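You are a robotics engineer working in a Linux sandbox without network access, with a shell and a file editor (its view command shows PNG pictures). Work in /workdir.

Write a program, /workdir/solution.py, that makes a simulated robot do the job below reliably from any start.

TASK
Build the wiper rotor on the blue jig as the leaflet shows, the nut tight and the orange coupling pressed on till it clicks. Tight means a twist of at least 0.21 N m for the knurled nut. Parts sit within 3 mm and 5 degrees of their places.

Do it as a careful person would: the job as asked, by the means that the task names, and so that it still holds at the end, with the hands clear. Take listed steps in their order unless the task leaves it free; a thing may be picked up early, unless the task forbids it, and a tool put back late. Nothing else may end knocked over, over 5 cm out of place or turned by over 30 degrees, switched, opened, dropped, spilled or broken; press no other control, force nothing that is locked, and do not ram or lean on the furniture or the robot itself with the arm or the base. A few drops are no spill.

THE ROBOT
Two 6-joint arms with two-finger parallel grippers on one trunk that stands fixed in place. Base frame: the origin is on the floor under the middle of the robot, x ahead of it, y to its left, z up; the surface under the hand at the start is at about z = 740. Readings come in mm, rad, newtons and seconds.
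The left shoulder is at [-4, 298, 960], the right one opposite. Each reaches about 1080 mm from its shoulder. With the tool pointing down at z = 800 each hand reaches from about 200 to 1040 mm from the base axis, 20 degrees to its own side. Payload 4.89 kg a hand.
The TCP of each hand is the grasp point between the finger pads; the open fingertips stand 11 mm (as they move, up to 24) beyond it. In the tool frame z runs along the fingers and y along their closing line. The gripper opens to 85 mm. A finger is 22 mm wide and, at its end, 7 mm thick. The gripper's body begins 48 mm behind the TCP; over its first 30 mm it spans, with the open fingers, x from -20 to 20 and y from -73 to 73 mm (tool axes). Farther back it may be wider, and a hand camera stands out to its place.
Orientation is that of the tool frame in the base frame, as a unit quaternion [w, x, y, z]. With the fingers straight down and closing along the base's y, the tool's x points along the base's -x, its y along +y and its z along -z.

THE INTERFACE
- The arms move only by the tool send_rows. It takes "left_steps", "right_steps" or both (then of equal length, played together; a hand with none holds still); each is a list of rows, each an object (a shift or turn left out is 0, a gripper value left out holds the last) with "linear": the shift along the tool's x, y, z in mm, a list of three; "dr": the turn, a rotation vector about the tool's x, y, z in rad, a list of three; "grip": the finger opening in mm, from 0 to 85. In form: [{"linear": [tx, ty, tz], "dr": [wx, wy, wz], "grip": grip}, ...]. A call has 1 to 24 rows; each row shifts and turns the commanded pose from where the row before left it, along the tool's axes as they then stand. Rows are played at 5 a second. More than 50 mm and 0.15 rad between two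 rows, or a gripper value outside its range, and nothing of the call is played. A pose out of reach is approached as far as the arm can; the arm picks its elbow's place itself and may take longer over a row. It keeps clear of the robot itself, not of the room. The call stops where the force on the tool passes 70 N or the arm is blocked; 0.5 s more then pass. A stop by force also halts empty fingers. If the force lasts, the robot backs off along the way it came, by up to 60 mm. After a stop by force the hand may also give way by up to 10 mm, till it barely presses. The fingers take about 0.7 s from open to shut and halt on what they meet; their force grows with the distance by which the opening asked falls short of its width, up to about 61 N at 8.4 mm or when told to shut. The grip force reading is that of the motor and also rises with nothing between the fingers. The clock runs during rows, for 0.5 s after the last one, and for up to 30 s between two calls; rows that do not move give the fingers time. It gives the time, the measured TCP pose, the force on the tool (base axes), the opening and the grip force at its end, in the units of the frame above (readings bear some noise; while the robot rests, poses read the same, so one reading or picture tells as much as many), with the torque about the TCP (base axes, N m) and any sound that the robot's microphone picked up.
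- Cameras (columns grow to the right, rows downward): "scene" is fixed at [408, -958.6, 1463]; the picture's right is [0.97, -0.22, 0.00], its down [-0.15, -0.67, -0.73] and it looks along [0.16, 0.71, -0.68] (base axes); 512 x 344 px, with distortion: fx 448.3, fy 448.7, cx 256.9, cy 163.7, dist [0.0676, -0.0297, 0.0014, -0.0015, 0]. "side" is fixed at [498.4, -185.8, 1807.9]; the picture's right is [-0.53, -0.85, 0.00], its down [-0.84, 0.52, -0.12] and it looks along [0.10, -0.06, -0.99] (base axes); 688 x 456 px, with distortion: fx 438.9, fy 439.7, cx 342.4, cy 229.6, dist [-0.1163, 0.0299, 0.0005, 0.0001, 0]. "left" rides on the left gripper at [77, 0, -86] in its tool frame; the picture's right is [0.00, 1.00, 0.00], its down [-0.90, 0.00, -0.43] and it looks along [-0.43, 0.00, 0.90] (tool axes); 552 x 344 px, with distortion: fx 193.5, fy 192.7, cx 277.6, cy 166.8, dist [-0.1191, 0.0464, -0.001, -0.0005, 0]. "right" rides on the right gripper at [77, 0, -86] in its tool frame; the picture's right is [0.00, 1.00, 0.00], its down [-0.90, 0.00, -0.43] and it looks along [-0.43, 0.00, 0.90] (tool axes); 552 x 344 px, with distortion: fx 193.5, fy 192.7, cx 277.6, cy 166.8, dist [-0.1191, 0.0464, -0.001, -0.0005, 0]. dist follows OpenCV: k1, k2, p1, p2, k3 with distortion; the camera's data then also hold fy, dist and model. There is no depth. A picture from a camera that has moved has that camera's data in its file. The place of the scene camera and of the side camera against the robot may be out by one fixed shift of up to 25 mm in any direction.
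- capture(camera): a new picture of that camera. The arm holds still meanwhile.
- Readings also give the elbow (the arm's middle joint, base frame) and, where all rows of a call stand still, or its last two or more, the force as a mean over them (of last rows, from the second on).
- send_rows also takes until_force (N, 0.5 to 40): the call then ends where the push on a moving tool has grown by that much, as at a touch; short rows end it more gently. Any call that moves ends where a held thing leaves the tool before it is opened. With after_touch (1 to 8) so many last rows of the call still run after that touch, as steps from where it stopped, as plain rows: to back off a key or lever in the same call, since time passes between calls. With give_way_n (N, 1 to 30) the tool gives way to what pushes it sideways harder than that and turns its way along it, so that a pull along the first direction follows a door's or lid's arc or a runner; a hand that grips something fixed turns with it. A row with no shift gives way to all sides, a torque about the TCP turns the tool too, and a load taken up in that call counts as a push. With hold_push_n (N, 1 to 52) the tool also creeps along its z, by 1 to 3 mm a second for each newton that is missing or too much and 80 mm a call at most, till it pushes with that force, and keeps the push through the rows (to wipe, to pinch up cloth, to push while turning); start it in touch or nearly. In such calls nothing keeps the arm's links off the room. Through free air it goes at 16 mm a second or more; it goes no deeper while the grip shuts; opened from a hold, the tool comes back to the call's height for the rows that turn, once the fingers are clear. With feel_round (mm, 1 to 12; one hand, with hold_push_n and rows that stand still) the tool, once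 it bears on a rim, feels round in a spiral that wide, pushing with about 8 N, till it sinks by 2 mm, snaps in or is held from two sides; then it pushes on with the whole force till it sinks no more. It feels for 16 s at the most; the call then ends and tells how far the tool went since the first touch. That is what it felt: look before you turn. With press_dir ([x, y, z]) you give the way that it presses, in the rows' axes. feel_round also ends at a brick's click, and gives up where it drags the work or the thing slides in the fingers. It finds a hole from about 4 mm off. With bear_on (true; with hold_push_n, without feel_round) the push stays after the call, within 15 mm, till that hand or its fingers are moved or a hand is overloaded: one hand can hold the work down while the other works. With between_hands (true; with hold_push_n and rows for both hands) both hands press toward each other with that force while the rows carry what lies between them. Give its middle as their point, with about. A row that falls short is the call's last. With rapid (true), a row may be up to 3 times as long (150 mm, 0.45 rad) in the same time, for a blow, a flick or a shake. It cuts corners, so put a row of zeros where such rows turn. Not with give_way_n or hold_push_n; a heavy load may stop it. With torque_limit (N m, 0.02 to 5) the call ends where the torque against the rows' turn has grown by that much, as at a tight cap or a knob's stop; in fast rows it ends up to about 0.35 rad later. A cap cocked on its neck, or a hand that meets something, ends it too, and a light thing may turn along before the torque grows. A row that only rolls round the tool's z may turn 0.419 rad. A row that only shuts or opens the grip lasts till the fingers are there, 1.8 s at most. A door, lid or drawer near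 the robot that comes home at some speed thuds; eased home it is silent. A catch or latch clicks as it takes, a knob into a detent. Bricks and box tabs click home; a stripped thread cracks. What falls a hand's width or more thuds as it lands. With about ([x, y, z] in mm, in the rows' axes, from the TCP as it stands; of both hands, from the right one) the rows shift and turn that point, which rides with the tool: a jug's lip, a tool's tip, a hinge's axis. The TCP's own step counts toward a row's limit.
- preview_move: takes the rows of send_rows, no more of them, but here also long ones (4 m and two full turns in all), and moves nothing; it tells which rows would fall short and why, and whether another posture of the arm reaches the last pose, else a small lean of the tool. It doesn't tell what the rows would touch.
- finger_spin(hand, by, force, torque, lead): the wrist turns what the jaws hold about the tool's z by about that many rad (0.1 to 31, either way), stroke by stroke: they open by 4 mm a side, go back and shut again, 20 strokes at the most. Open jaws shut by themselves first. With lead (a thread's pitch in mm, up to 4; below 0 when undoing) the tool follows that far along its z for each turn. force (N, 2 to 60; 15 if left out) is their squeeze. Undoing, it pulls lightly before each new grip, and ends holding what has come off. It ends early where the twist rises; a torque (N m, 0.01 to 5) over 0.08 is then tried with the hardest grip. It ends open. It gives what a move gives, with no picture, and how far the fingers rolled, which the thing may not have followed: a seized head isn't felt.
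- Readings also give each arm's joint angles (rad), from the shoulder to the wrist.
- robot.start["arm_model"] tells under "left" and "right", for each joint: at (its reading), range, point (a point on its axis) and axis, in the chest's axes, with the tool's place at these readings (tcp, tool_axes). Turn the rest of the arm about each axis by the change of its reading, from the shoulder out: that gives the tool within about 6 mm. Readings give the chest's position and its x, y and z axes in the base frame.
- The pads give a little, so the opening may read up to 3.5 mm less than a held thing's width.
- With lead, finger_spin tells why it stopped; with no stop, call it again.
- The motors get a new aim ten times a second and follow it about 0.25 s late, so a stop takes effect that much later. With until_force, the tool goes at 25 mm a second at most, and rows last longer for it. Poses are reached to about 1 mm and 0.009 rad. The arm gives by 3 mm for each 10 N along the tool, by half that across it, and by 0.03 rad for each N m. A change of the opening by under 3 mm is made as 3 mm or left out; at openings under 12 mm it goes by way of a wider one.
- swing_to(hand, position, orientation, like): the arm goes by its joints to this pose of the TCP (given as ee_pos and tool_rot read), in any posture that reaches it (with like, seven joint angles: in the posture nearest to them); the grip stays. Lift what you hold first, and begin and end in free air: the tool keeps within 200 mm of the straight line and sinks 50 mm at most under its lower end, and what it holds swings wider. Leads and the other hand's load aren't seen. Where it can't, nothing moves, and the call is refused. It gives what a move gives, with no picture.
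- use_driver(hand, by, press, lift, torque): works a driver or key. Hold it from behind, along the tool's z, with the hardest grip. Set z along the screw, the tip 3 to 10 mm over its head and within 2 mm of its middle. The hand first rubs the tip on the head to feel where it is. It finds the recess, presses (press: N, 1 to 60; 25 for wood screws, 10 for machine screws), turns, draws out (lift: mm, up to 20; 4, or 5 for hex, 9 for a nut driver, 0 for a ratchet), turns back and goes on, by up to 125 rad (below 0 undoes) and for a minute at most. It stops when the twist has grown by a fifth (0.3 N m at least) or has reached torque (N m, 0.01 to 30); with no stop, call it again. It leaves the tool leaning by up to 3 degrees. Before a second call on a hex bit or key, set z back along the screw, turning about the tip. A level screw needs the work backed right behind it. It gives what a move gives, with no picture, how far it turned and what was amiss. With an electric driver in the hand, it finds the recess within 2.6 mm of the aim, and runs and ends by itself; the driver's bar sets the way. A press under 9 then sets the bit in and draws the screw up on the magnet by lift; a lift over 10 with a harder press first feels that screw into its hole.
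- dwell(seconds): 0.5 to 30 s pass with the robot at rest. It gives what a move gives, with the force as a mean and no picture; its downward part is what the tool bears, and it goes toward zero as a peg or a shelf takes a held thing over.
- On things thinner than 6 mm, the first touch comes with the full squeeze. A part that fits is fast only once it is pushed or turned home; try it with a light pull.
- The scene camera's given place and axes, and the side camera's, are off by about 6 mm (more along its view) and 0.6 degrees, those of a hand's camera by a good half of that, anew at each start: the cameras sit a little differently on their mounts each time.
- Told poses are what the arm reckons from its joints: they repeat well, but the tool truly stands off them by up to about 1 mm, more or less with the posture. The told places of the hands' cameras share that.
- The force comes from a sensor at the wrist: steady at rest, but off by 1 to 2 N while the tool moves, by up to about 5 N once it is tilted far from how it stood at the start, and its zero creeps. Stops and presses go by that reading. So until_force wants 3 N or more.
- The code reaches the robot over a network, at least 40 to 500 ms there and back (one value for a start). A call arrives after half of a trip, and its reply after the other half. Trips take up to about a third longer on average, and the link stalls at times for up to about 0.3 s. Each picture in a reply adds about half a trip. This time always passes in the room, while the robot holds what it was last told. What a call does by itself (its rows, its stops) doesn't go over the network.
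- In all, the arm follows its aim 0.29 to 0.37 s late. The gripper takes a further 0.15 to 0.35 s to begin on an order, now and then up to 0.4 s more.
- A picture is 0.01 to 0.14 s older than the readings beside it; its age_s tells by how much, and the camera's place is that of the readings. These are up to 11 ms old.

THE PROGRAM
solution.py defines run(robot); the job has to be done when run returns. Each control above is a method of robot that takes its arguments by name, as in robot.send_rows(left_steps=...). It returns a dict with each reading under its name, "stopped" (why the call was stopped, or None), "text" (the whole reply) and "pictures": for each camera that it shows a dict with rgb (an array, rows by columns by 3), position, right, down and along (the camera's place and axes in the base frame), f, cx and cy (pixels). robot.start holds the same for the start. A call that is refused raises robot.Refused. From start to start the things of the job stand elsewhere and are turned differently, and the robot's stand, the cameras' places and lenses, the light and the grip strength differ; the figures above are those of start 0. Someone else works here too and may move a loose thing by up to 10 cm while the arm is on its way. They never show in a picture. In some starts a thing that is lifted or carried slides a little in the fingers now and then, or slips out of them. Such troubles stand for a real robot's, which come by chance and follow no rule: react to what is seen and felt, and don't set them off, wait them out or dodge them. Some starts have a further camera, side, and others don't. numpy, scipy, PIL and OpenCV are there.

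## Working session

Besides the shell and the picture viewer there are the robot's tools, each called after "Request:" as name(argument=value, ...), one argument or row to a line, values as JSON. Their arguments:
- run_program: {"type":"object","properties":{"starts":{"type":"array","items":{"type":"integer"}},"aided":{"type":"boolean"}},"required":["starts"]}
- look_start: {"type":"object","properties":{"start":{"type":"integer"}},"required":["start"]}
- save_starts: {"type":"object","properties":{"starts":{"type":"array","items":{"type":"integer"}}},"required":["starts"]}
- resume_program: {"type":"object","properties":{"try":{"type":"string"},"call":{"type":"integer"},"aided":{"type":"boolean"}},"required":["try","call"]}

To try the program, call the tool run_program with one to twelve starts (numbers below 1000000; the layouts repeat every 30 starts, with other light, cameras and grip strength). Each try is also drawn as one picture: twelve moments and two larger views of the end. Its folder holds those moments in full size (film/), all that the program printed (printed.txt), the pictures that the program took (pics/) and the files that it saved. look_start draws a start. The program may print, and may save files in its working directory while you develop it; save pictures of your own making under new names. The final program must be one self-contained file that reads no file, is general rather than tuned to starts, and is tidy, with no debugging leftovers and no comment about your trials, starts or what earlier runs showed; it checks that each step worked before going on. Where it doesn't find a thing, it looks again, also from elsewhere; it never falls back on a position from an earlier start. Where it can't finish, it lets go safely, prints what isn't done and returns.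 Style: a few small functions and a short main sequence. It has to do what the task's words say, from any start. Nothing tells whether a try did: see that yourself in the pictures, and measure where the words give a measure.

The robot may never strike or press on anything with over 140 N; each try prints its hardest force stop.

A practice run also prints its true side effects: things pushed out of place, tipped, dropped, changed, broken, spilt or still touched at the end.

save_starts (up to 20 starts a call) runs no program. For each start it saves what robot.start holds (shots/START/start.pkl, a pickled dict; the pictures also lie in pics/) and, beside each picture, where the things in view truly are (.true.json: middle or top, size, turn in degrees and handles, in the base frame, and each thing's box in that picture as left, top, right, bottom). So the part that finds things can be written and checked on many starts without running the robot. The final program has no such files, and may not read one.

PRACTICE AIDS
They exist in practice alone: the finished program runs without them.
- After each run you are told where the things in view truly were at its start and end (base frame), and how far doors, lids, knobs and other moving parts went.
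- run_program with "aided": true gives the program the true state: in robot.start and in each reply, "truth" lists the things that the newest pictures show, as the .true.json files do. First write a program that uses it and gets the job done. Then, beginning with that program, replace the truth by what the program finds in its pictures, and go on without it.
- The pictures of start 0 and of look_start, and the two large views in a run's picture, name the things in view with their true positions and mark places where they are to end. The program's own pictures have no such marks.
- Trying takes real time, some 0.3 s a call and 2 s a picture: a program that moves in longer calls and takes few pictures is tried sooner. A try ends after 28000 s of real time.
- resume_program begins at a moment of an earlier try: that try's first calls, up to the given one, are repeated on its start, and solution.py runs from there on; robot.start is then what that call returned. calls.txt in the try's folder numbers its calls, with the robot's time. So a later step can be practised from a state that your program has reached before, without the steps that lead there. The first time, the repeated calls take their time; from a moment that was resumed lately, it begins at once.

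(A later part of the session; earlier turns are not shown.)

```bash
cd /workdir && cat src/1_arm.py src/2_view.py
```

```text
"""Builds the wiper rotor on the blue jig.  Lengths are mm in the base frame, angles degrees."""
from collections import Counter
from dataclasses import dataclass
from functools import cache

import cv2
import numpy as np
from scipy.ndimage import gaussian_filter1d
from scipy.optimize import least_squares
from scipy.spatial.transform import Rotation

TABLE = 740.0
JIG_TOP = TABLE + 10
TRAVEL = TABLE + 245            # TCP height at which the empty hand clears the rotor
FINGERTIPS = 23.6               # beyond the TCP, when shut
CAMERA = np.array([77.0, 0.0, -86.0])
UP = np.array([0.0, 0.0, 1.0])


class Trouble(Exception):
    """A step did not work as it should."""


class Lost(Trouble):
    """A part is not where it was thought to be."""


def heading(angle):
    return np.stack([np.cos(np.radians(angle)), np.sin(np.radians(angle))], axis=-1)


def at(xy, z):
    return np.array([xy[0], xy[1], z], float)


def about_z(angle):
    return Rotation.from_euler("z", angle, degrees=True).as_matrix()


def tool_axes(yaw, tilt=0.0):
    """Fingers down with the camera looking toward `yaw`; `tilt` leans the fingers that way too."""
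    return about_z(yaw) @ Rotation.from_euler("y", 180 - tilt, degrees=True).as_matrix()


# ---------------------------------------------------------------- arms

class Arm:
    def __init__(self, robot, side):
        self.robot, self.side = robot, side
        self.base = np.array(robot.start["arm_model"][side]["point"][0]) + robot.start["chest position"]
        self.mount = np.zeros(6)    # correction of the camera's told pose
        self.seats = []             # the camera's told pose in the tool frame, at each picture
        self.held = None            # the Grasp on the part in the hand
        self.heard = ""
        self.read(robot.start)

    def read(self, reply):
        w, x, y, z = reply[self.side + "_tool_rot"]
        self.reply = reply
        self.pos = self.aim = np.array(reply[self.side + "_ee_pos"], float)
        self.axes = self.aim_axes = Rotation.from_quat([x, y, z, w]).as_matrix()
        self.width = reply[self.side + "_grip_width"]
        self.force = np.array(reply[self.side + "_ft_force"], float)  # DBG
        self.heard += " ".join(line for line in reply["text"].splitlines() if line.startswith("heard"))
        yaw = np.degrees(np.arctan2(-self.axes[0, 1], self.axes[1, 1]))
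        self.yaw = self.unwound(self.pos, yaw)
        self.tilt = np.degrees(np.arctan2(self.axes[:2, 2] @ heading(yaw), -self.axes[2, 2]))
        return reply

    def bearing(self, pos):
        """Direction of the arm's plane when the wrist is over `pos`."""
        d = np.asarray(pos)[:2] - self.base[:2]
        offset = np.arcsin(min(134 / np.hypot(*d), 1)) * (1 if self.side == "left" else -1)
        return np.degrees(np.arctan2(d[1], d[0]) + offset)

    def unwound(self, pos, yaw):
        """The turn of `yaw` that lies within the wrist's range at `pos`."""
        bearing = self.bearing(pos)
        return bearing + (yaw - bearing + 180) % 360 - 180

    def wrist(self, pos, yaw, tilt):
        """Points along the wrist's links with the hand at a pose, or None where that is out of reach."""
        back, _, fingers = tool_axes(yaw, tilt).T
        middle = pos - 242 * fingers
        bearing = self.bearing(middle)
        lean = np.arctan2(fingers[:2] @ heading(bearing), -fingers[2])
        bend = middle - 100 * at(np.cos(lean) * heading(bearing), np.sin(lean))
        stretch = np.hypot((bend - self.base)[:2] @ heading(bearing), bend[2] - self.base[2])
        if not 150 < stretch < 803 or min(back @ (bend - middle) / 100, heading(yaw) @ heading(bearing)) < -0.94:
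            return None
        forearm = bend + at(170 * heading(bearing + (90 if self.side == "left" else -90)), 0)
        return np.vstack([np.linspace(middle, bend, 4), np.linspace(bend, forearm, 6)])

    def reaches(self, pos, yaw, tilt=0.0):
        return self.wrist(pos, yaw, tilt) is not None

    def send(self, rows, **options):
        reply = self.read(self.robot.send_rows(**{self.side + "_steps": rows}, **options))
        log(self, rows, options)  # DBG
        if self.held and (self.width < KINDS[self.held.name].width - 2.5 or "left the tool" in reply["text"]):
            name, self.held = self.held.name, None
            raise Lost(f"the {name} slipped out of the fingers")
        return reply

    def rows_to(self, pos, yaw, tilt, step):
        turn = abs(yaw - self.yaw) + abs(tilt - self.tilt)
        count = int(max(np.linalg.norm(pos - self.aim) / step, turn / 7.5)) + 1
        rows, axes = [], self.aim_axes
        for s in np.arange(1, count + 1) / count:
            then = tool_axes(self.yaw + s * (yaw - self.yaw), self.tilt + s * (tilt - self.tilt))
            rows.append({"linear": (axes.T @ (pos - self.aim) / count).tolist(),
                         "dr": Rotation.from_matrix(axes.T @ then).as_rotvec().tolist()})
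            axes = then
        return rows

    def move(self, pos, yaw=None, tilt=None, step=45.0, **options):
        """Goes straight to a pose; returns why the move was stopped, or None."""
        pos = np.asarray(pos, float)
        yaw = self.yaw if yaw is None else self.unwound(pos, yaw)
        tilt = self.tilt if tilt is None else tilt
        rows = self.rows_to(pos, yaw, tilt, step)
        for first in range(0, len(rows), 24):
            if self.send(rows[first:first + 24], **options)["stopped"]:
                return self.reply["stopped"]
        if np.linalg.norm(self.pos - pos) < 3:
            lag = Rotation.from_matrix(self.axes.T @ tool_axes(yaw, tilt)).as_rotvec()
            self.aim = (self.pos + pos) / 2
            self.aim_axes = self.axes @ Rotation.from_rotvec(lag / 2).as_matrix()
            self.yaw, self.tilt = yaw, tilt
        return None

    def go(self, pos, yaw=None, tilt=None, step=45.0):
        """A move through free air."""
        for _ in range(3):
            why = self.move(pos, yaw, tilt, step)
            if why or np.linalg.norm(self.pos - pos) < 3:
                break
        if why or np.linalg.norm(self.pos - pos) > 6:
            raise Trouble(why or "the hand did not get to its place")

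    def rise(self, z=TRAVEL, step=45.0):
        if self.pos[2] < z - 2:
            self.go(at(self.aim, z), step=step)

    def travel(self, pos, yaw, tilt=0.0, height=TRAVEL):
        """Up, across and down to a pose."""
        self.rise(height)
        self.go(at(pos, max(height, pos[2])), yaw, tilt)
        if pos[2] < height:
            self.go(pos, yaw, tilt)

    def feel(self, pos, force=6.0):
        """Moves slowly toward `pos`; tells whether something was touched on the way."""
        return self.move(pos, step=4.5, until_force=force) is not None

    def grip(self, width):
        kept = self.aim, self.aim_axes, self.yaw, self.tilt
        self.send([{"grip": float(width)}, {}, {}])
        self.aim, self.aim_axes, self.yaw, self.tilt = kept

    def look(self):
        reply = self.robot.capture(camera=self.side)
        view = View(reply["pictures"][self.side], self.mount)
        log_look(self, reply)  # DBG
        self.seats.append(self.axes.T @ np.column_stack([view.told_eye - self.pos, view.told_axes]))
        return view

    def from_hand(self, views, tilt=0.0):
        """What stays the same in the views, with the TCP as the origin and the tool at yaw 0."""
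        eye, right, down, along = (tool_axes(0, tilt) @ np.mean(self.seats, axis=0)).T
        rgb = np.median([view.picture["rgb"] for view in views], axis=0)
        return View(dict(views[0].picture, rgb=rgb, position=eye, right=right, down=down, along=along), self.mount)

    def look_from(self, eye, yaw, tilt=0.0):
        """Takes a picture with the camera at `eye`, or as near to it as the arm reaches."""
        pos = eye - tool_axes(yaw, tilt) @ CAMERA
        inward = at(self.base - pos, 0)
        for _ in range(40):
            if self.reaches(pos, yaw, tilt):
                break
            pos = pos + inward * (0.015 if np.linalg.norm(inward) > 500 else -0.03)
        self.rise()
        self.go(pos, yaw, tilt)
        return self.look()


# ---------------------------------------------------------------- pictures

# Weights on (log brightness, log red/green, log blue/green), all taken against the table's colour.
WHITE = np.array([1.0, 0.0, 0.0])
BRASS = np.array([0.0, -0.7, -1.0])
ORANGE = np.array([0.0, 1.0, 0.5])
BLUE = np.array([0.0, -1.0, 1.0])
ANY = np.array([1.0, 3.0, 1.5])     # scales for an edge of unknown contrast


class View:
    """A hand camera's picture with the camera's corrected pose."""

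    def __init__(self, picture, mount):
        self.picture = picture
        told = np.column_stack([picture["right"], picture["down"], picture["along"]])
        self.told_eye, self.told_axes = np.array(picture["position"]), Rotation.from_matrix(told).as_matrix()
        self.remount(mount)
        log = np.log(picture["rgb"].astype(np.float32) + 6)
        colour = np.dstack([log.mean(axis=2), log[..., 0] - log[..., 1], log[..., 2] - log[..., 1]])
        rows = len(colour)
        self.colour = colour - np.median(colour[rows // 8:rows // 2].reshape(-1, 3), axis=0)
        hand = (self.colour[..., 0] < -0.9).astype(np.uint8)
        hand[:int(0.56 * rows)] = 0
        hand = cv2.dilate(hand, np.ones((13, 13), np.uint8))
        self.masked = np.where(hand[..., None] > 0, np.float32(np.nan), self.colour)

    def remount(self, mount):
        self.eye = self.told_eye + self.told_axes @ mount[:3]
        self.axes = self.told_axes @ Rotation.from_rotvec(np.radians(mount[3:])).as_matrix()

    def pixels(self, points):
        p = self.picture
        x, y, z = np.moveaxis(((points - self.eye) @ self.axes).astype(np.float32), -1, 0)
        x, y = (np.clip(c / np.maximum(z, 1e-3), -3, 3) for c in (x, y))
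        k1, k2, p1, p2, k3 = (float(k) for k in p["dist"])
        r2 = x * x + y * y
        radial = 1 + r2 * (k1 + r2 * (k2 + r2 * k3))
        return (p["f"] * (x * radial + 2 * p1 * x * y + p2 * (r2 + 2 * x * x)) + p["cx"],
                p["fy"] * (y * radial + p1 * (r2 + 2 * y * y) + 2 * p2 * x * y) + p["cy"])

    def sample(self, points, masked=True):
        """Colours seen at a 2-D array of points; NaN outside the picture and on the hand."""
        u, v = (c.astype(np.float32) for c in self.pixels(points))
        return cv2.remap(self.masked if masked else self.colour, u, v, cv2.INTER_CUBIC,
                         borderValue=(np.nan,) * 3)


class Plan:
    """The views' common top view of a level rectangle: what lies at height z is sharp in it."""

    def __init__(self, views, low, high, z, scale):
        self.low, self.scale = np.asarray(low, float), scale
        x, y = np.meshgrid(*(np.arange(a, b, scale) for a, b in zip(low, high)), indexing="ij")
        points = np.dstack([x, y, np.full_like(x, z)])
        layers = [view.sample(points) for view in views]
        for view, layer in zip(views, layers):
            layer[np.hypot(x - view.eye[0], y - view.eye[1]) > 1.5 * (view.eye[2] - z)] = np.nan
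        layers = np.sort(layers, axis=0)
        count = np.isfinite(layers).sum(axis=0, keepdims=True)
        middle = [np.take_along_axis(layers, np.maximum(count - k, 0) // 2, 0)[0] for k in (0, 1)]
        self.colour = (middle[0] + middle[1]) / 2

    def place(self, index):
        return self.low + self.scale * np.asarray(index)

    def blobs(self, tint, level):
        """Patches of one tint: (middle, area, long and short width, direction of the long one)."""
        mask = (np.nan_to_num(self.colour) @ tint > level).astype(np.uint8)
        mask = cv2.morphologyEx(mask, cv2.MORPH_CLOSE, np.ones((3, 3), np.uint8))
        found = []
        for outline in cv2.findContours(mask, cv2.RETR_EXTERNAL, cv2.CHAIN_APPROX_NONE)[0]:
            hull = cv2.convexHull(outline[:, 0, ::-1].copy())
            middle, sides, angle = cv2.minAreaRect(hull)
            sides = (np.array(sides) + 1) * self.scale
            found.append((self.place(middle), cv2.contourArea(hull) * self.scale ** 2,
                          sides.max(), sides.min(), angle + 90 * sides.argmax()))
        return found

    def edge_field(self, tint):
        """Edge directions as complex numbers up to length 1; doubled angles where the sign is unknown."""
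        image = cv2.GaussianBlur(self.colour, (5, 5), 1.0 / self.scale)
        slope = [-np.nan_to_num(np.gradient(image, self.scale, axis=k)) for k in (0, 1)]
        slope = slope[0] + 1j * slope[1]
        if tint is None:
            slope = slope * ANY
            return (slope ** 2).sum(axis=2) / ((abs(slope) ** 2).sum(axis=2) + 0.025 ** 2)
        slope = slope @ tint
        return slope / np.hypot(abs(slope), 0.03)

    def match(self, field, edges, yaw=0.0):
        """How well a set of edges fits at each place of the plan, from -1 to 1."""
        points, normals = edges.placed((0, 0), yaw)
        reach = int(abs(points[:, :2]).max() / self.scale) + 2
        kernel = np.zeros((2 * reach + 1,) * 2, complex)
        normals = (normals[:, 0] + 1j * normals[:, 1]) ** (2 if edges.tint is None else 1)
        np.add.at(kernel, tuple(np.round(points[:, :2] / self.scale).astype(int).T + reach), normals / len(points))
        return sum(cv2.filter2D(f(field).astype(np.float32), -1, f(kernel).astype(np.float32),
                                borderType=cv2.BORDER_CONSTANT) for f in (np.real, np.imag))

    def best(self, name, edges, yaws):
        """The place and yaw at which a set of edges fits best."""
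        field = self.edge_field(edges.tint)
        scores = np.array([self.match(field, edges, yaw) for yaw in yaws])
        turn, *index = np.unravel_index(scores.argmax(), scores.shape)
        return Part(name, self.place(index), yaws[turn], scores.max())

    def peaks(self, score, level, apart):
        """Indices of the local maxima above `level`, best first."""
        size = 2 * int(apart / self.scale) + 1
        tops = np.argwhere((score >= cv2.dilate(score, np.ones((size, size), np.uint8))) & (score > level))
        return sorted(map(tuple, tops), key=lambda index: -score[index])


@dataclass
class Edges:
    """Level edges of a part about its axis, heights above its foot.  `tint` falls along the normals."""
    points: np.ndarray
    normals: np.ndarray
    tint: np.ndarray = None
    wall: float = 0.0       # where a wall of the same tint faces the camera, the edge lies this much lower

    def placed(self, xy, yaw, foot=0.0):
        turn = about_z(yaw)
        return self.points @ turn.T + at(xy, foot), self.normals @ turn.T

    def contrast(self, view, shifts, gap=1.0):
        """How sharply the edges stand out in a view when they are moved by each of the shifts."""
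        inside, outside = (view.sample(self.points + shifts[:, None] + side * self.normals, masked=False)
                           for side in (-gap, gap))
        return np.tanh(2 * np.nan_to_num(inside - outside) @ self.tint).mean(axis=1)

    def trace(self, view, xy, yaw, foot, span, masked=True):
        """Looks across each edge point for the edge: (points, normals, offsets, NaN where there is none)."""
        points, normals = self.placed(xy, yaw, foot)
        points[((view.eye - points) * normals).sum(axis=1) > 0, 2] -= self.wall
        points, normals = points[np.isfinite(points[:, 2])], normals[np.isfinite(points[:, 2])]
        pixel = np.linalg.norm(view.eye - at(xy, foot + self.points[0, 2])) / view.picture["f"]
        steps = np.arange(-span - 2 * pixel, span + 2 * pixel, pixel / 8)
        seen = view.sample(points[:, None] + normals[:, None] * steps[:, None], masked)
        shown = np.isfinite(seen).all(axis=(1, 2))
        slope = -8 * gaussian_filter1d(seen[shown], 5, axis=1, order=1)
        slope = np.linalg.norm(slope * ANY, axis=2) if self.tint is None else slope @ self.tint
        slope, steps = slope[:, 15:-15], steps[15:-15]
        best = slope.argmax(axis=1)
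        clear = (best > 0) & (best < len(steps) - 1) & (slope.max(axis=1) > 0.025)
        return points[shown], normals[shown], np.where(clear, steps[best], np.nan)


def rim(radius, height, tint=None, wall=0.0, centres=((0, 0),)):
    """Circles; a negative radius stands for a hole's rim."""
    around = np.pad(heading(np.linspace(0, 360, int(np.clip(5 * abs(radius), 20, 120)), endpoint=False)), ((0, 0), (0, 1)))
    points = np.vstack([around * abs(radius) + at(centre, height) for centre in centres])
    return Edges(points, np.tile(around * np.sign(radius), (len(centres), 1)), tint, wall)


def star(height):
    """The outline that the shaft's foot and the top spider share."""
    sides = [((x, 11 * s), (0, s)) for x in np.arange(22, 48, 2.5) for s in (-1, 1)]
    end = [((48, 0) + 11 * n, n) for n in heading(np.arange(-90, 91, 15))]
    hub = [(21 * n, n) for n in heading(np.arange(40, 81, 8))]
    arm = [(at(p, height), at(n, 0)) for p, n in sides + end + hub]
    return Edges(*(np.vstack([np.array(c) @ about_z(a).T for a in ARMS]) for c in zip(*arm)))


def lines(tint, *pieces):
    """Straight edges, each as (one end, the other, its normal, how many points)."""
    points, normals = zip(*[(np.linspace(a, b, count), [out] * count) for a, b, out, count in pieces])
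    return Edges(np.vstack(points), np.vstack(normals), tint)


def mirrored(edges):
    return Edges(*(np.vstack([c, c * (1, -1, 1)]) for c in (edges.points, edges.normals)), edges.tint)


def grid(*axes):
    return np.stack(np.meshgrid(*axes, indexing="ij"), axis=-1).reshape(-1, len(axes))


def fit(shape, views, xy, yaw=0.0, foot=TABLE, spans=(4, 2, 1.5), masked=True):
    """Pulls a shape onto the edges in the views: (xy, yaw, share of its edges that agree)."""
    xy, share = np.array(xy, float), 0.0
    for span in spans:
        traced = [edges.trace(view, xy, yaw, foot, span, masked) for view in views for edges in shape]
        points, normals, offsets = (np.concatenate(c) for c in zip(*traced))
        good = np.isfinite(offsets)
        if good.sum() < 12:
            return xy, yaw, 0.0
        arm, n = points[good, :2] - xy, normals[good, :2]
        effect = np.column_stack([n, np.radians(arm[:, 0] * n[:, 1] - arm[:, 1] * n[:, 0])])
        weights = np.ones(len(n))
        for _ in range(12):
            change = np.linalg.solve(effect.T * weights @ effect + 1e-3 * np.eye(3), effect.T * weights @ offsets[good])
            miss = offsets[good] - effect @ change
            weights = 1 / (1 + (miss / (0.25 * span)) ** 2)
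        xy, yaw = xy + change[:2], yaw + change[2]
        share = (abs(miss) < 0.8).sum() / max(len(offsets), sum(len(e.points) for e in shape) * 0.6)
    return xy, yaw, share


def bar_scores(views, feet, tips, radius):
    """How clearly a round bar shows in the views, from 0 to 1, for each pair of ends."""
    axis = np.linspace(feet, tips, 24, axis=1)
    scores = []
    for view in views:
        side = np.cross(view.eye - axis, (tips - feet)[:, None])
        side /= np.linalg.norm(side, axis=2, keepdims=True)
        gap = 0.7 * np.linalg.norm(view.eye - axis.mean(axis=(0, 1))) / view.picture["f"]
        for sign in (-1, 1):
            step = view.sample(axis + sign * (radius + gap) * side) - view.sample(axis + sign * (radius - gap) * side)
            step = np.linalg.norm(step.reshape(len(axis), 4, 6, 3).mean(axis=2) * ANY, axis=2)
            scores.append(step / (step + 0.12))
    scores = np.concatenate(scores, axis=1)
    return np.nansum(scores, axis=1) / np.maximum(np.isfinite(scores).sum(axis=1), 8)


def find_rod(views, foot, bare, leaning=True):
    """The tip of a rod that leans from `foot`, or stands upright near it, and is bare from a height on."""
    shift, length = np.zeros(2), KINDS["rod"].height
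    for reach, count in ((14, 29) if leaning else (5, 11), (1.2, 13)):
        shifts = shift + grid(*[np.linspace(-reach, reach, count)] * 2)
        ends = [foot + np.column_stack([shifts * (h / length if leaning else 1), np.full(len(shifts), h)])
                for h in (bare - foot[2], length - 4)]
        scores = bar_scores(views, *ends, 4)
        shift = shifts[scores.argmax()]
    return Part("rod", foot[:2] + shift, 0, scores.max())


# ---------------------------------------------------------------- the parts

ARMS = (0, 120, 240)
SOCKETS = 48 * heading(ARMS)
BOLTS = 70 * heading((60, 180, 300))
JIG = [rim(81.1, 8, BLUE, wall=np.nan), rim(5.6, 13.8, WHITE, centres=BOLTS)]
RACK_SLOTS = np.array([(0, 0), (0, 45), (0, -45)])
RACK = mirrored(lines(-WHITE, ((-15, 2, 3), (-15, 80, 3), (-1, 0, 0), 20), ((-13, 82, 3), (13, 82, 3), (0, 1, 0), 12),
                      ((15, 68, 3), (15, 80, 3), (1, 0, 0), 6)))
LEAFLET = lines(WHITE, ((0, -210, 3), (0, 210, 3), (-1, 0, 0), 71))
# The open finger pads as the hand's camera sees them, with the TCP at the origin and the tool upright.
PADS = mirrored(lines(-WHITE, ((-9.2, 47.5, -9.2), (-9.2, 49, -9.2), (-1, 0, 0), 6),
                      ((-6.2, 42.2, -9.2), (6.9, 42.3, -9.2), (0, -1, 0), 10),
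                      ((13, 43.8, -5.2), (13, 43.7, 22.2), (0.44, -0.9, 0), 12)))


@dataclass
class Kind:
    shape: list
    radius: float
    height: float
    width: float        # between the fingers
    hang: float         # from the TCP down to the part's foot
    proud: float = 0.0  # how far over its place it first comes to rest


KINDS = {
    "shaft": Kind([star(8)], 60, 184, 11.6, 159),
    "rod": Kind([], 4, 134, 8, 116),
    "bush": Kind([rim(8.4, 11, BRASS, wall=8), rim(-4.2, 11, WHITE)], 9, 12, 17.8, 26.5),
    "roller": Kind([rim(12, 31, WHITE), rim(-4.6, 31, WHITE)], 12, 32, 23.7, 28),
    "spider": Kind([star(7.5), rim(-7, 18, WHITE), rim(-4.4, 7.5, centres=SOCKETS)], 60, 18, 29.7, 33.5),
    "disc": Kind([rim(49.4, 2), rim(-7, 13, WHITE)], 50, 13, 27.4, 28),
    "nut": Kind([rim(15.2, 11, BRASS, wall=8), rim(-6.6, 11, WHITE)], 16, 12, 31.6, 26, 10),
    "coupling": Kind([rim(12.7, 19.5, ORANGE, wall=17.5)], 13, 27, 25.7, 29, 9),
}

# The leaflet's order: the part, its rod (None on the shaft), and the height of its foot when it is in place.
STEPS = ([("shaft", None, JIG_TOP)]
         + [(name, rod, JIG_TOP + height)
            for name, height in [("rod", 4), ("bush", 16), ("roller", 28), ("roller", 60), ("roller", 92)]
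            for rod in range(3)]
         + [(name, None, JIG_TOP + height)
            for name, height in [("spider", 126), ("disc", 144), ("nut", 157), ("coupling", 169)]])
ROD_FOOT, ROLLER_TOP, ROD_TIP, SHAFT_TIP = JIG_TOP + 4, JIG_TOP + 124, JIG_TOP + 138, JIG_TOP + 184
```

```bash
cd /workdir && cat src/3_find.py src/4_bench.py
```

```text
@dataclass(eq=False)
class Part:
    name: str
    xy: np.ndarray
    yaw: float = 0.0
    score: float = 0.0
    lying: bool = False     # then xy is its middle, and yaw the direction of its axis

    def around(self, points):
        """Points given about the part's own axis, on the table."""
        return self.xy + points @ about_z(self.yaw)[:2, :2].T


def find_jig(arm):
    """The jig's rough place, from the first of several viewpoints that shows it."""
    for eye in [(540, -250), (680, -250), (400, -250), (540, -550), (540, 0), (680, -550)]:
        view = arm.look_from(at(eye, TABLE + 420), 0)
        plan = Plan([view], (250, -900), (1150, 400), JIG_TOP - 3, 2.0)
        for xy, area, long, short, _ in plan.blobs(BLUE, 0.22):
            if 145 < short and long < 190 and area < 0.87 * long * short:
                return xy
    raise Trouble("the blue jig was not found")


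def calibrate(arm, views, jig=None):
    """Fits the camera's mount to the open fingers in the views, and to the jig if that is given."""
    def misses(guess):
        found = [guess[:6] / (8, 8, 16, 0.3, 0.3, 0.3)]
        for view, rays, points, normals in sightings:
            view.remount(guess[:6])
            rays = rays @ view.axes.T
            if view is not hand:
                points, normals = points @ about_z(guess[8]).T + at(guess[6:], 0), normals @ about_z(guess[8]).T
            hits = view.eye + rays * ((points[:, 2] - view.eye[2]) / rays[:, 2])[:, None]
            found.append(((hits - points) * normals).sum(axis=1) * (3 if view is hand else 1))
        return np.concatenate(found)

    def sight(view, edges, xy, yaw, foot, span):
        view.remount(guess[:6])
        points, normals, offsets = edges.trace(view, xy, yaw, foot, span, masked=view is not hand)
        good, turn = np.isfinite(offsets), about_z(yaw)
        rays = (points + normals * offsets[:, None] - view.eye) @ view.axes
        return view, rays[good], (points[good] - at(xy, 0)) @ turn, normals[good] @ turn

    hand = arm.from_hand(views)
    hand.remount(np.zeros(6))
    shifts = grid(np.arange(-10, 10.1), np.arange(-8, 8.1), np.arange(-14, 14.1, 2))
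    shift = shifts[PADS.contrast(hand, shifts).argmax()]
    guess = np.concatenate([-shift @ hand.axes, np.zeros(3), at(jig.xy, jig.yaw) if jig else np.zeros(3)])
    for span in (11, 6, 4, 2.5, 2):
        if jig and span == 4:
            yaws = np.arange(-60, 60.0)
            bolts = np.array([[at(xy, JIG_TOP + 2) for xy in Part("jig", guess[6:8], a).around(BOLTS)] for a in yaws])
            guess[8] = yaws[np.nansum([view.sample(bolts)[..., 0] for view in views], axis=(0, 2)).argmax()]
        sightings = [sight(hand, PADS, (0, 0), 0, 0, 1.5)]
        sightings += [sight(view, edges, guess[6:8], guess[8], TABLE, span)
                      for view in views if jig for edges in JIG[:1 if span > 5 else 2]]
        result = least_squares(misses, guess, loss="soft_l1", f_scale=span / 4)
        guess = result.x
    if len(result.fun) < (300 if jig else 40) or np.median(abs(result.fun)) > 0.9:
        raise Trouble("the hand camera could not be calibrated")
    arm.mount = guess[:6]
    note('mount', arm.mount, np.median(abs(result.fun)), guess[6:])  # DBG
    for view in views:
        view.remount(arm.mount)
    if jig:
        jig.xy, jig.yaw = guess[6:8], guess[8]


def find_fixtures(views, jig):
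    """The rack of rods, its x pointing away from the jig, and the leaflet's lower edge behind it."""
    rack = Plan(views, jig.xy - 260, jig.xy + 260, TABLE + 3, 1.5).best("rack", RACK, np.arange(-180, 180, 3))
    rack.xy, rack.yaw, _ = fit([RACK], near(views, rack.xy, 8), rack.xy, rack.yaw)
    rack.yaw += 180 * (heading(rack.yaw) @ (rack.xy - jig.xy) < 0)
    plan = Plan(views, rack.xy - 330, rack.xy + 330, TABLE + 3, 3.0)
    return rack, plan.best("leaflet", LEAFLET, rack.yaw + np.arange(-8, 8.1))


def near(views, xy, count=5):
    return sorted(views, key=lambda view: np.linalg.norm(view.eye - at(xy, TABLE)))[:count]


def find_large(views, low, high):
    """Shafts, spiders and discs within a rectangle."""
    plan = Plan(views, low, high, TABLE + 8, 1.5)
    field, yaws = plan.edge_field(None), np.arange(0, 120, 5)
    scores = np.array([plan.match(field, star(8), yaw) for yaw in yaws])
    found = []
    for index in plan.peaks(scores.max(axis=0), 0.42, 45):
        score = scores[(slice(None),) + index]
        xy, yaw, _ = fit(KINDS["shaft"].shape, near(views, plan.place(index)), plan.place(index), yaws[score.argmax()])
        stem = bar_scores(near(views, xy), at(xy, TABLE + 45)[None], at(xy, TABLE + 120)[None], 8)[0]
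        note('star', xy, score.max(), stem)  # DBG
        found.append(Part("shaft" if stem > 0.46 else "spider", xy, yaw, score.max()))
    plan = Plan(views, low, high, TABLE + 2, 1.5)
    score = plan.match(plan.edge_field(None), KINDS["disc"].shape[0])
    return found + [Part("disc", plan.place(index), 0, score[index]) for index in plan.peaks(score, 0.42, 45)]


def find_small(views, low, high):
    """Rollers, bushes, nuts and couplings within a rectangle."""
    plan = Plan(views, low, high, TABLE + 32, 1.5)
    field = plan.edge_field(WHITE)
    score = np.minimum(*(plan.match(field, edges) for edges in KINDS["roller"].shape))
    found = [Part("roller", plan.place(index), 0, score[index]) for index in plan.peaks(score, 0.72, 15)]
    plan = Plan(views, low, high, TABLE + 7, 1.5)
    for name, tint, level, least, most in [("bush", BRASS, 0.2, 11, 25), ("nut", BRASS, 0.2, 26, 42),
                                           ("coupling", ORANGE, 0.25, 20, 46)]:
        for xy, _, long, short, _ in plan.blobs(tint, level):
            if least < short and long < most:
                xy, _, share = fit(KINDS[name].shape, near(views, xy), xy)
                found.append(Part(name, xy, 0, share))
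    return found


# ---------------------------------------------------------------- what stands where

def columns(places, radius, top):
    """Upright cylinders as rows of (x, y, radius, top)."""
    return np.array([(x, y, radius, top) for x, y in np.reshape(places, (-1, 2))]).reshape(-1, 4)


def bulk(part, foot=TABLE):
    """A part as columns."""
    kind = KINDS[part.name]
    if part.lying:
        axis = part.around(grid(np.linspace(-kind.height / 2, kind.height / 2, kind.height // 8 + 2), [0]))
        return columns(axis, kind.radius, foot + 2 * kind.radius)
    if part.name in ("shaft", "spider"):
        arms = part.around(np.vstack([SOCKETS, SOCKETS * 2 / 3]))
        return np.vstack([columns(arms, 12, foot + (16 if part.name == "shaft" else 8)), columns(part.xy, 21, foot + 8),
                          columns(part.xy, 8 if part.name == "shaft" else 15, foot + kind.height)])
    if part.name == "disc":
        return np.vstack([columns(part.xy, kind.radius, foot + 2), columns(part.xy, 14, foot + kind.height)])
    return columns(part.xy, kind.radius + 2 * (part.name == "rod"), foot + kind.height + 4 * (part.name == "rod"))


class Bench:
    """The arms, and what is known of the things on the table."""

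    def __init__(self, robot):
        self.robot = robot
        self.left, self.arm = Arm(robot, "left"), Arm(robot, "right")
        self.jig = self.rack = self.leaflet = self.bare = None
        self.loose = []
        self.tips = []          # where the tips of the rods on the rotor lean to
        self.done = 0           # steps of the leaflet

    def seat(self, rod):
        return self.jig.xy if rod is None else self.jig.around(SOCKETS[rod])

    def obstacles(self, done=None, but=None, used_up=False):
        """Everything but one loose part as columns, as it stands now or with so many steps done."""
        done = self.done if done is None else done
        needed = {name for name, _, _ in STEPS[done if used_up else 0:]}
        slope = [columns(self.leaflet.around(grid([back], np.arange(-205, 206, 20.5))), 12, TABLE + 1.73 * back)
                 for back in range(12, 160, 16)]
        return np.vstack([columns(self.jig.xy, 80.5, JIG_TOP), columns(self.jig.around(BOLTS), 6, JIG_TOP + 4),
                          columns(self.jig.xy, 44, JIG_TOP + 12), *slope,
                          columns(self.rack.around(grid([0], np.arange(-72, 73, 8))), 16.5, TABLE + 32)]
                         + [bulk(part) for part in self.loose if part is not but and part.name in needed]
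                         + [bulk(Part(name, self.seat(rod), self.jig.yaw), foot)
                            for name, rod, foot in STEPS[:done]])

    def around(self, rod):
        """The obstacles but those that stand on a rod's own axis, or the shaft's."""
        obstacles = self.obstacles()
        return obstacles[np.linalg.norm(obstacles[:, :2] - self.seat(rod), axis=1) > 1]


def gap(points, obstacles):
    """The least distance from any of the points to any of the columns."""
    aside = np.linalg.norm(points[:, None, :2] - obstacles[:, :2], axis=2) - obstacles[:, 2]
    return np.maximum(aside, points[:, 2:] - obstacles[:, 3]).min(initial=99)


@cache
def underside(opening):
    """Points on the underside of the hand, in the tool frame."""
    half = opening / 2
    slabs = [(-11, 11, half, half + 7, 24), (-11, 11, half, half + 13, 18), (-14, 14, half, half + 30, -17),
             (-19, 19, 0, half + 44, -45), (-19, 19, 0, 70, -66), (-53, 0, 0, 20, -80), (62, 97, 0, 14, -81),
             (-26, 26, 0, 37, -95), (0, 70, 0, 20, -100)]
    points = np.vstack([grid(np.linspace(x0, x1, int(x1 - x0) // 9 + 2), np.linspace(y0, y1, int(y1 - y0) // 9 + 2), [z])
                        for x0, x1, y0, y1, z in slabs])
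    return np.vstack([points, points * (1, -1, 1)])


@dataclass
class Grasp:
    """How the hand holds a part."""
    name: str
    tilt: float             # of the hand, when the part is upright
    foot: np.ndarray        # the part's foot, from the TCP in the tool frame
    turn: float = 0.0       # the part's yaw less the hand's

    def pos(self, xy, foot, yaw):
        """Where the TCP is when the part's foot is at a given place."""
        return at(xy, foot) - tool_axes(yaw, self.tilt) @ self.foot

    @property
    def opening(self):
        return KINDS[self.name].width + 13


def floor(name):
    """The height at which a loose part stands."""
    return TABLE + 4 * (name == "rod")


def grasps(name):
    """The ways to hold a standing part, the plainest first, each with what it costs in mm of clearance."""
    for tilt in (0, 10, -10, 18, -18, 26, 34):
        for aside, higher in {"bush": [(0, 0), (-5, 0), (5, 0)], "rod": [(0, 0), (0, 10)]}.get(name, [(0, 0)]):
            below = KINDS[name].hang - 18 + higher + (11 + abs(aside)) * abs(np.sin(np.radians(tilt)))
            cost = 2 * bool(tilt) + abs(tilt) / 10 + abs(aside) / 4 + higher / 3
            yield Grasp(name, tilt, (aside, 0, 18) - below * tool_axes(0, tilt)[2]), cost


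def room(arm, pos, yaw, tilt, opening, obstacles):
    """The room round the hand at a pose; -99 where that is out of reach."""
    wrist = arm.wrist(pos, yaw, tilt)
    if wrist is None or not arm.reaches(at(pos, TRAVEL), yaw, tilt):
        return -99.0
    aside = np.linalg.norm(obstacles[:, :2] - pos[:2], axis=1) - obstacles[:, 2]
    return min(gap(pos + underside(opening) @ tool_axes(yaw, tilt).T, obstacles[aside < 170]),
               gap(wrist - 48 * UP, obstacles + (0, 0, 40, 0)))


def best_yaw(arm, grasp, xy, foot, obstacles, yaws=None):
    """The yaw that leaves the hand the most room, within reason, and winds the wrist least: (yaw, room)."""
    yaws = np.arange(-180, 180, 7.5) if yaws is None else yaws
    rooms = [room(arm, grasp.pos(xy, foot, yaw), yaw, grasp.tilt, grasp.opening, obstacles) for yaw in yaws]
    best = np.argmax(np.minimum(rooms, 10) - abs(arm.unwound(xy, yaws) - arm.bearing(xy)) / 90)
    return yaws[best], rooms[best]


def plan_pick(arm, part, obstacles, upright=False):
    """The best way for an arm to take a standing part, as (grasp, yaw), or None."""
    best, value = None, -np.inf
    for grasp, cost in grasps(part.name):
        if 10 - cost > value and not (upright and grasp.tilt):
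            yaw, free = best_yaw(arm, grasp, part.xy, floor(part.name), obstacles)
            if free >= 2 and min(free, 10) - cost > value:
                best, value = (grasp, yaw), min(free, 10) - cost
    return best


def plan_raise(arm, part, obstacles):
    """The best way to take a lying part so that a quarter turn stands it up: (grasp, pos, yaw, tilt), or None."""
    kind, ways = KINDS[part.name], []
    for tilt, upright in [(-52, 38), (38, -52), (-45, 45), (25, -65)]:
        for yaw in (part.yaw, part.yaw + 180):
            axes, footward = tool_axes(yaw, tilt), at(heading(yaw), 0) * np.sign(tilt)
            corner = (11 * np.sign(tilt), 0, 24)
            foot = corner + axes.T @ (0.72 * kind.height * footward + (kind.radius - 1.5) * UP)
            grasp = Grasp(part.name, upright, foot)
            pos = at(part.xy, TABLE + kind.radius) + kind.height / 2 * footward - axes @ foot
            ways.append((room(arm, pos, yaw, tilt, grasp.opening, obstacles), (grasp, pos, yaw, tilt)))
    free, way = max(ways, key=lambda entry: min(entry[0], 8))
    return way if free >= 2 else None


def clear_height(grasp, xy, yaw, obstacles):
    """The least TCP height at which the hand and the part in it pass safely over a place."""
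    axes = tool_axes(yaw, grasp.tilt)
    foot = axes @ grasp.foot
    points = np.vstack([underside(grasp.opening - 13) @ axes.T, foot - 13 * UP])
    aside = np.linalg.norm(xy + points[:, None, :2] - obstacles[:, :2], axis=2) - obstacles[:, 2]
    aside[-1] -= KINDS[grasp.name].radius
    return np.max(obstacles[:, 3] + 12 - points[:, 2:], where=aside < 18, initial=TABLE + 55 - foot[2])
```

```bash
cd /workdir && cat src/5_handle.py
```

```text
# ---------------------------------------------------------------- looking round

def park(arm):
    arm.travel(at(arm.base + (360, 100 if arm.side == "left" else -100, 0), TABLE + 340), 0, height=TABLE + 280)


def look_round(bench, xy):
    """Pictures of a place from all sides."""
    return [bench.arm.look_from(at(xy - back * heading(yaw), TABLE + 330), yaw)
            for yaw, back in [(0, 130), (-140, 150), (-90, 20), (0, 0), (150, 150), (90, 20)]]


def on_table(bench, part):
    """Tells whether a finding lies on the open table, not on the jig or in a picture of the leaflet."""
    ahead, aside = (part.xy - bench.leaflet.xy) @ about_z(bench.leaflet.yaw)[:2, :2]
    return np.linalg.norm(part.xy - bench.jig.xy) > 85 and (ahead < 0 or abs(aside) > 215 + ahead / 2)


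def survey(bench, views=()):
    """Lists the loose parts anew; where some are missing, it looks again from the other side."""
    arm, jig = bench.arm, bench.jig
    wanted = Counter(name for name, _, _ in STEPS[bench.done:])
    low, high = jig.xy - (330, 520), jig.xy + (300, 470)
    arm.rise()
    arm.grip(85)
    tag("survey")  # DBG
    for yaw, lane in [(90, -40), (-90, 40)]:
        stations = np.arange(-450, 250, 115) * np.sin(np.radians(yaw))
        views = list(views) + [arm.look_from(at(jig.xy + (lane + 40 * (-1) ** k, y), TABLE + 350), yaw)
                               for k, y in enumerate(stations[::-1])]
        found = [find_rod(near(views, xy, 8), at(xy, floor("rod")), TABLE + 50, leaning=False)
                 for xy in bench.rack.around(RACK_SLOTS)]
        note("rods", *found)  # DBG
        found = [rod for rod in found if rod.score > 0.48] + find_large(views, low, high) + find_small(views, low, high)
        found = sorted((p for p in found if on_table(bench, p)), key=lambda p: np.linalg.norm(p.xy - jig.xy))
        bench.loose = [part for name in wanted for part in [p for p in found if p.name == name][:wanted[name]]]
        note("found", *found)  # DBG
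        if len(bench.loose) == sum(wanted.values()):
            break
    bench.bare = Plan(views, low, high, TABLE, 5.0)


def prepare(bench):
    """Finds the jig, calibrates the camera on it, and finds everything else."""
    park(bench.left)
    bench.jig = Part("jig", find_jig(bench.arm))
    views = look_round(bench, bench.jig.xy)
    calibrate(bench.arm, views, bench.jig)
    bench.rack, bench.leaflet = find_fixtures(views, bench.jig)
    note(bench.jig, bench.rack, bench.leaflet)  # DBG
    if min(bench.rack.score, bench.leaflet.score) < 0.6:
        raise Trouble("the rack or the leaflet was not found")
    survey(bench, views)


# ---------------------------------------------------------------- taking and putting

def seize(bench, arm, part, grasp, pos):
    """Goes down to a loose part and shuts the fingers on it."""
    width = KINDS[part.name].width
    arm.go(pos + 32 * UP, step=12)
    if arm.feel(pos) and arm.pos[2] > pos[2] + 2.5:
        raise Lost(f"something is in the way at the {part.name}")
    arm.grip(width - 4)
    note("gripped", arm.pos, arm.pos - pos, arm.width, arm.reply[arm.side + "_grip_force"], arm.force)  # DBG
    if abs(arm.width - width) > 2.2:
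        arm.grip(grasp.opening)
        raise Lost(f"the fingers did not close on the {part.name}")
    grasp.turn = part.yaw - arm.yaw
    arm.held = grasp
    bench.loose.remove(part)


def pick(bench, arm, part, grasp, yaw):
    """Takes a standing part, after a close look at it."""
    foot = floor(part.name)
    arm.travel(at(grasp.pos(part.xy, foot, yaw), TRAVEL), yaw, grasp.tilt)
    arm.grip(grasp.opening)
    arm.go(grasp.pos(part.xy, foot + (50 if part.name in ("roller", "rod", "shaft") else 40), yaw))
    if part.name != "rod":
        tag("hover", part.name, part.xy, part.yaw)  # DBG
        xy, part.yaw, share = fit(KINDS[part.name].shape, [arm.look()], part.xy, part.yaw)
        note("hover", part.name, xy, xy - part.xy, share, "yaw", yaw, "tilt", grasp.tilt)  # DBG
        if share < 0.38:
            raise Lost(f"the {part.name} is no longer where it was")
        part.xy = xy
    seize(bench, arm, part, grasp, grasp.pos(part.xy, foot, yaw))


def pick_lying(bench, arm, part, grasp, pos, yaw, tilt):
    """Takes a lying part and turns it upright in the air."""
    arm.travel(at(pos, TRAVEL), yaw, tilt)
    arm.grip(grasp.opening)
    seize(bench, arm, part, grasp, pos)
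    arm.rise(max(clear_height(grasp, pos[:2], yaw, bench.obstacles()), TABLE + 110), step=15)
    arm.go(arm.aim, yaw, grasp.tilt)


def carry(bench, arm, xy, foot, yaw):
    """Brings the held part's foot to a place, steadily and no higher than the things on the way demand."""
    grasp, obstacles = arm.held, bench.obstacles()
    goal = grasp.pos(xy, foot, yaw)
    way = np.linspace(at(arm.aim, arm.yaw), at(goal, arm.unwound(goal, yaw)), 40)
    heights = np.maximum.accumulate([clear_height(grasp, pose[:2], pose[2], obstacles) for pose in way])
    for leg in sorted({np.searchsorted(heights, heights[0] + 20) - 1, len(way) - 1}):
        arm.rise(heights[leg], step=20)
        arm.go(at(way[leg], max(heights[leg], arm.aim[2])), way[leg, 2], step=25)
    arm.go(goal, step=20)
    tag("over", grasp.name, xy, foot)  # DBG
    arm.look()  # DBG


def lower(arm, xy, foot):
    """Feels the held part down till its foot is at a height or it touches; returns the foot's height."""
    arm.feel(arm.held.pos(xy, foot, arm.yaw))
    note("lowered", arm.pos + arm.axes @ arm.held.foot, "aim", xy, foot)  # DBG
    return (arm.pos + arm.axes @ arm.held.foot)[2]


def captive(arm):
    """Tells whether the held part is hemmed in from both sides, as in a socket."""
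    middle, touches = arm.pos + 2.5 * UP, []
    for side in (-8, 8):
        arm.go(middle)
        touches.append(arm.feel(middle + side * arm.axes[:, 1], force=4))
    arm.go(middle)
    note("captive", touches)  # DBG
    return all(touches)


NUDGES = np.vstack([(0, 0), 2 * heading((0, 180, 90, 270)), 3.5 * heading((0, 180, 45, 225, 135, 315))])


def enter(arm, xy, goal, play=2.5):
    """Lowers the held part to a height; where it catches, it is lifted and tried a little aside."""
    for nudge in NUDGES @ about_z(arm.yaw)[:2, :2].T:
        arm.go(at(arm.held.pos(xy + nudge, 0, arm.yaw), arm.aim[2]))
        reached = lower(arm, xy + nudge, goal - 2)
        if reached < goal + play or arm.held.name in ("shaft", "rod") and captive(arm):
            return
        arm.rise(arm.pos[2] + 6, step=10)
    raise Lost(f"the {arm.held.name} did not go into its place")


def release(arm):
    opening, arm.held = arm.held.opening, None
    arm.grip(opening)
    arm.rise(arm.pos[2] + 55, step=15)
    arm.rise()


def free_spot(bench, arm, name):
    """A bare place near the hand, clear of everything, that this hand and the right one reach upright."""
    if name == "rod":
        rods = [part.xy for part in bench.loose if part.name == "rod"]
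        return max(bench.rack.around(RACK_SLOTS), key=lambda xy: min([99] + [np.linalg.norm(xy - rod) for rod in rods]))
    plan, obstacles = bench.bare, bench.obstacles(len(STEPS))
    plain = np.linalg.norm(np.nan_to_num(plan.colour, nan=1) * (1, 4, 2), axis=2) < 0.45
    spots = plan.place(np.argwhere(cv2.distanceTransform(plain.astype(np.uint8), cv2.DIST_L2, 5) * plan.scale
                                   > KINDS[name].radius + 15))
    spots = np.array([xy for xy in spots[::7] if np.linalg.norm(xy - bench.jig.xy) > 150
                      and all(a.reaches(at(xy, TRAVEL + 30), a.bearing(xy)) for a in (arm, bench.arm))]).reshape(-1, 2)
    if not len(spots):
        raise Trouble(f"there is no free place for the {name}")
    free = np.array([gap(at(xy, TABLE - 99)[None], obstacles) for xy in spots]) - KINDS[name].radius
    return spots[np.argmax(np.minimum(free, 50) - np.linalg.norm(spots - arm.pos[:2], axis=1) / 15)]


def put_down(bench, arm):
    """Stands the held part on a free place on the table, or a rod in the rack."""
    grasp = arm.held
    xy, foot = free_spot(bench, arm, grasp.name), floor(grasp.name)
    yaw, free = best_yaw(arm, grasp, xy, foot, bench.obstacles())
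    note("put down", grasp.name, xy, yaw, free)  # DBG
    if free < 0:
        raise Trouble(f"there is no room to put the {grasp.name} down")
    carry(bench, arm, xy, foot + 50, yaw)
    if grasp.name == "rod":
        enter(arm, xy, foot)
    else:
        lower(arm, xy, foot - 4)
    release(arm)
    bench.loose.append(Part(grasp.name, xy, yaw + grasp.turn))


def shift(bench, part):
    """Stands a part where the right hand can take it upright; the left hand helps where it must."""
    plan, take_up = (plan_raise, pick_lying) if part.lying else (plan_pick, pick)
    for arm in (bench.arm, bench.left):
        way = plan(arm, part, bench.obstacles(but=part))
        if way:
            break
    else:
        raise Trouble(f"neither hand can get at the {part.name}")
    if arm is bench.left:
        park(bench.arm)
        arm.grip(85)
        calibrate(arm, [arm.look_from(at(part.xy - (150, y), TABLE + 330), 0) for y in (-120, -60, 0)])
    take_up(bench, arm, part, *way)
    put_down(bench, arm)
    if arm is bench.left:
        park(arm)


def make_room(bench):
    """Shifts the parts that the right hand could not take upright once the rotor has grown."""
    for part in list(bench.loose):
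        stage = max(k for k, step in enumerate(STEPS) if step[0] == part.name)
        if part.lying or part.name not in ("shaft", "rod") and not plan_pick(
                bench.arm, part, bench.obstacles(stage, part, used_up=True), upright=True):
            shift(bench, part)


def take(bench, name, goal):
    """Picks up the part of that name which is nearest to its goal."""
    for _ in range(3):
        parts = sorted((p for p in bench.loose if p.name == name), key=lambda p: np.linalg.norm(p.xy - goal))
        if not parts:
            raise Lost(f"no {name} was found")
        for part in parts:
            way = not part.lying and plan_pick(bench.arm, part, bench.obstacles(but=part), upright=name != "rod")
            if way:
                return pick(bench, bench.arm, part, *way)
        shift(bench, parts[0])
    raise Trouble(f"the hand cannot get at the {name}")
```

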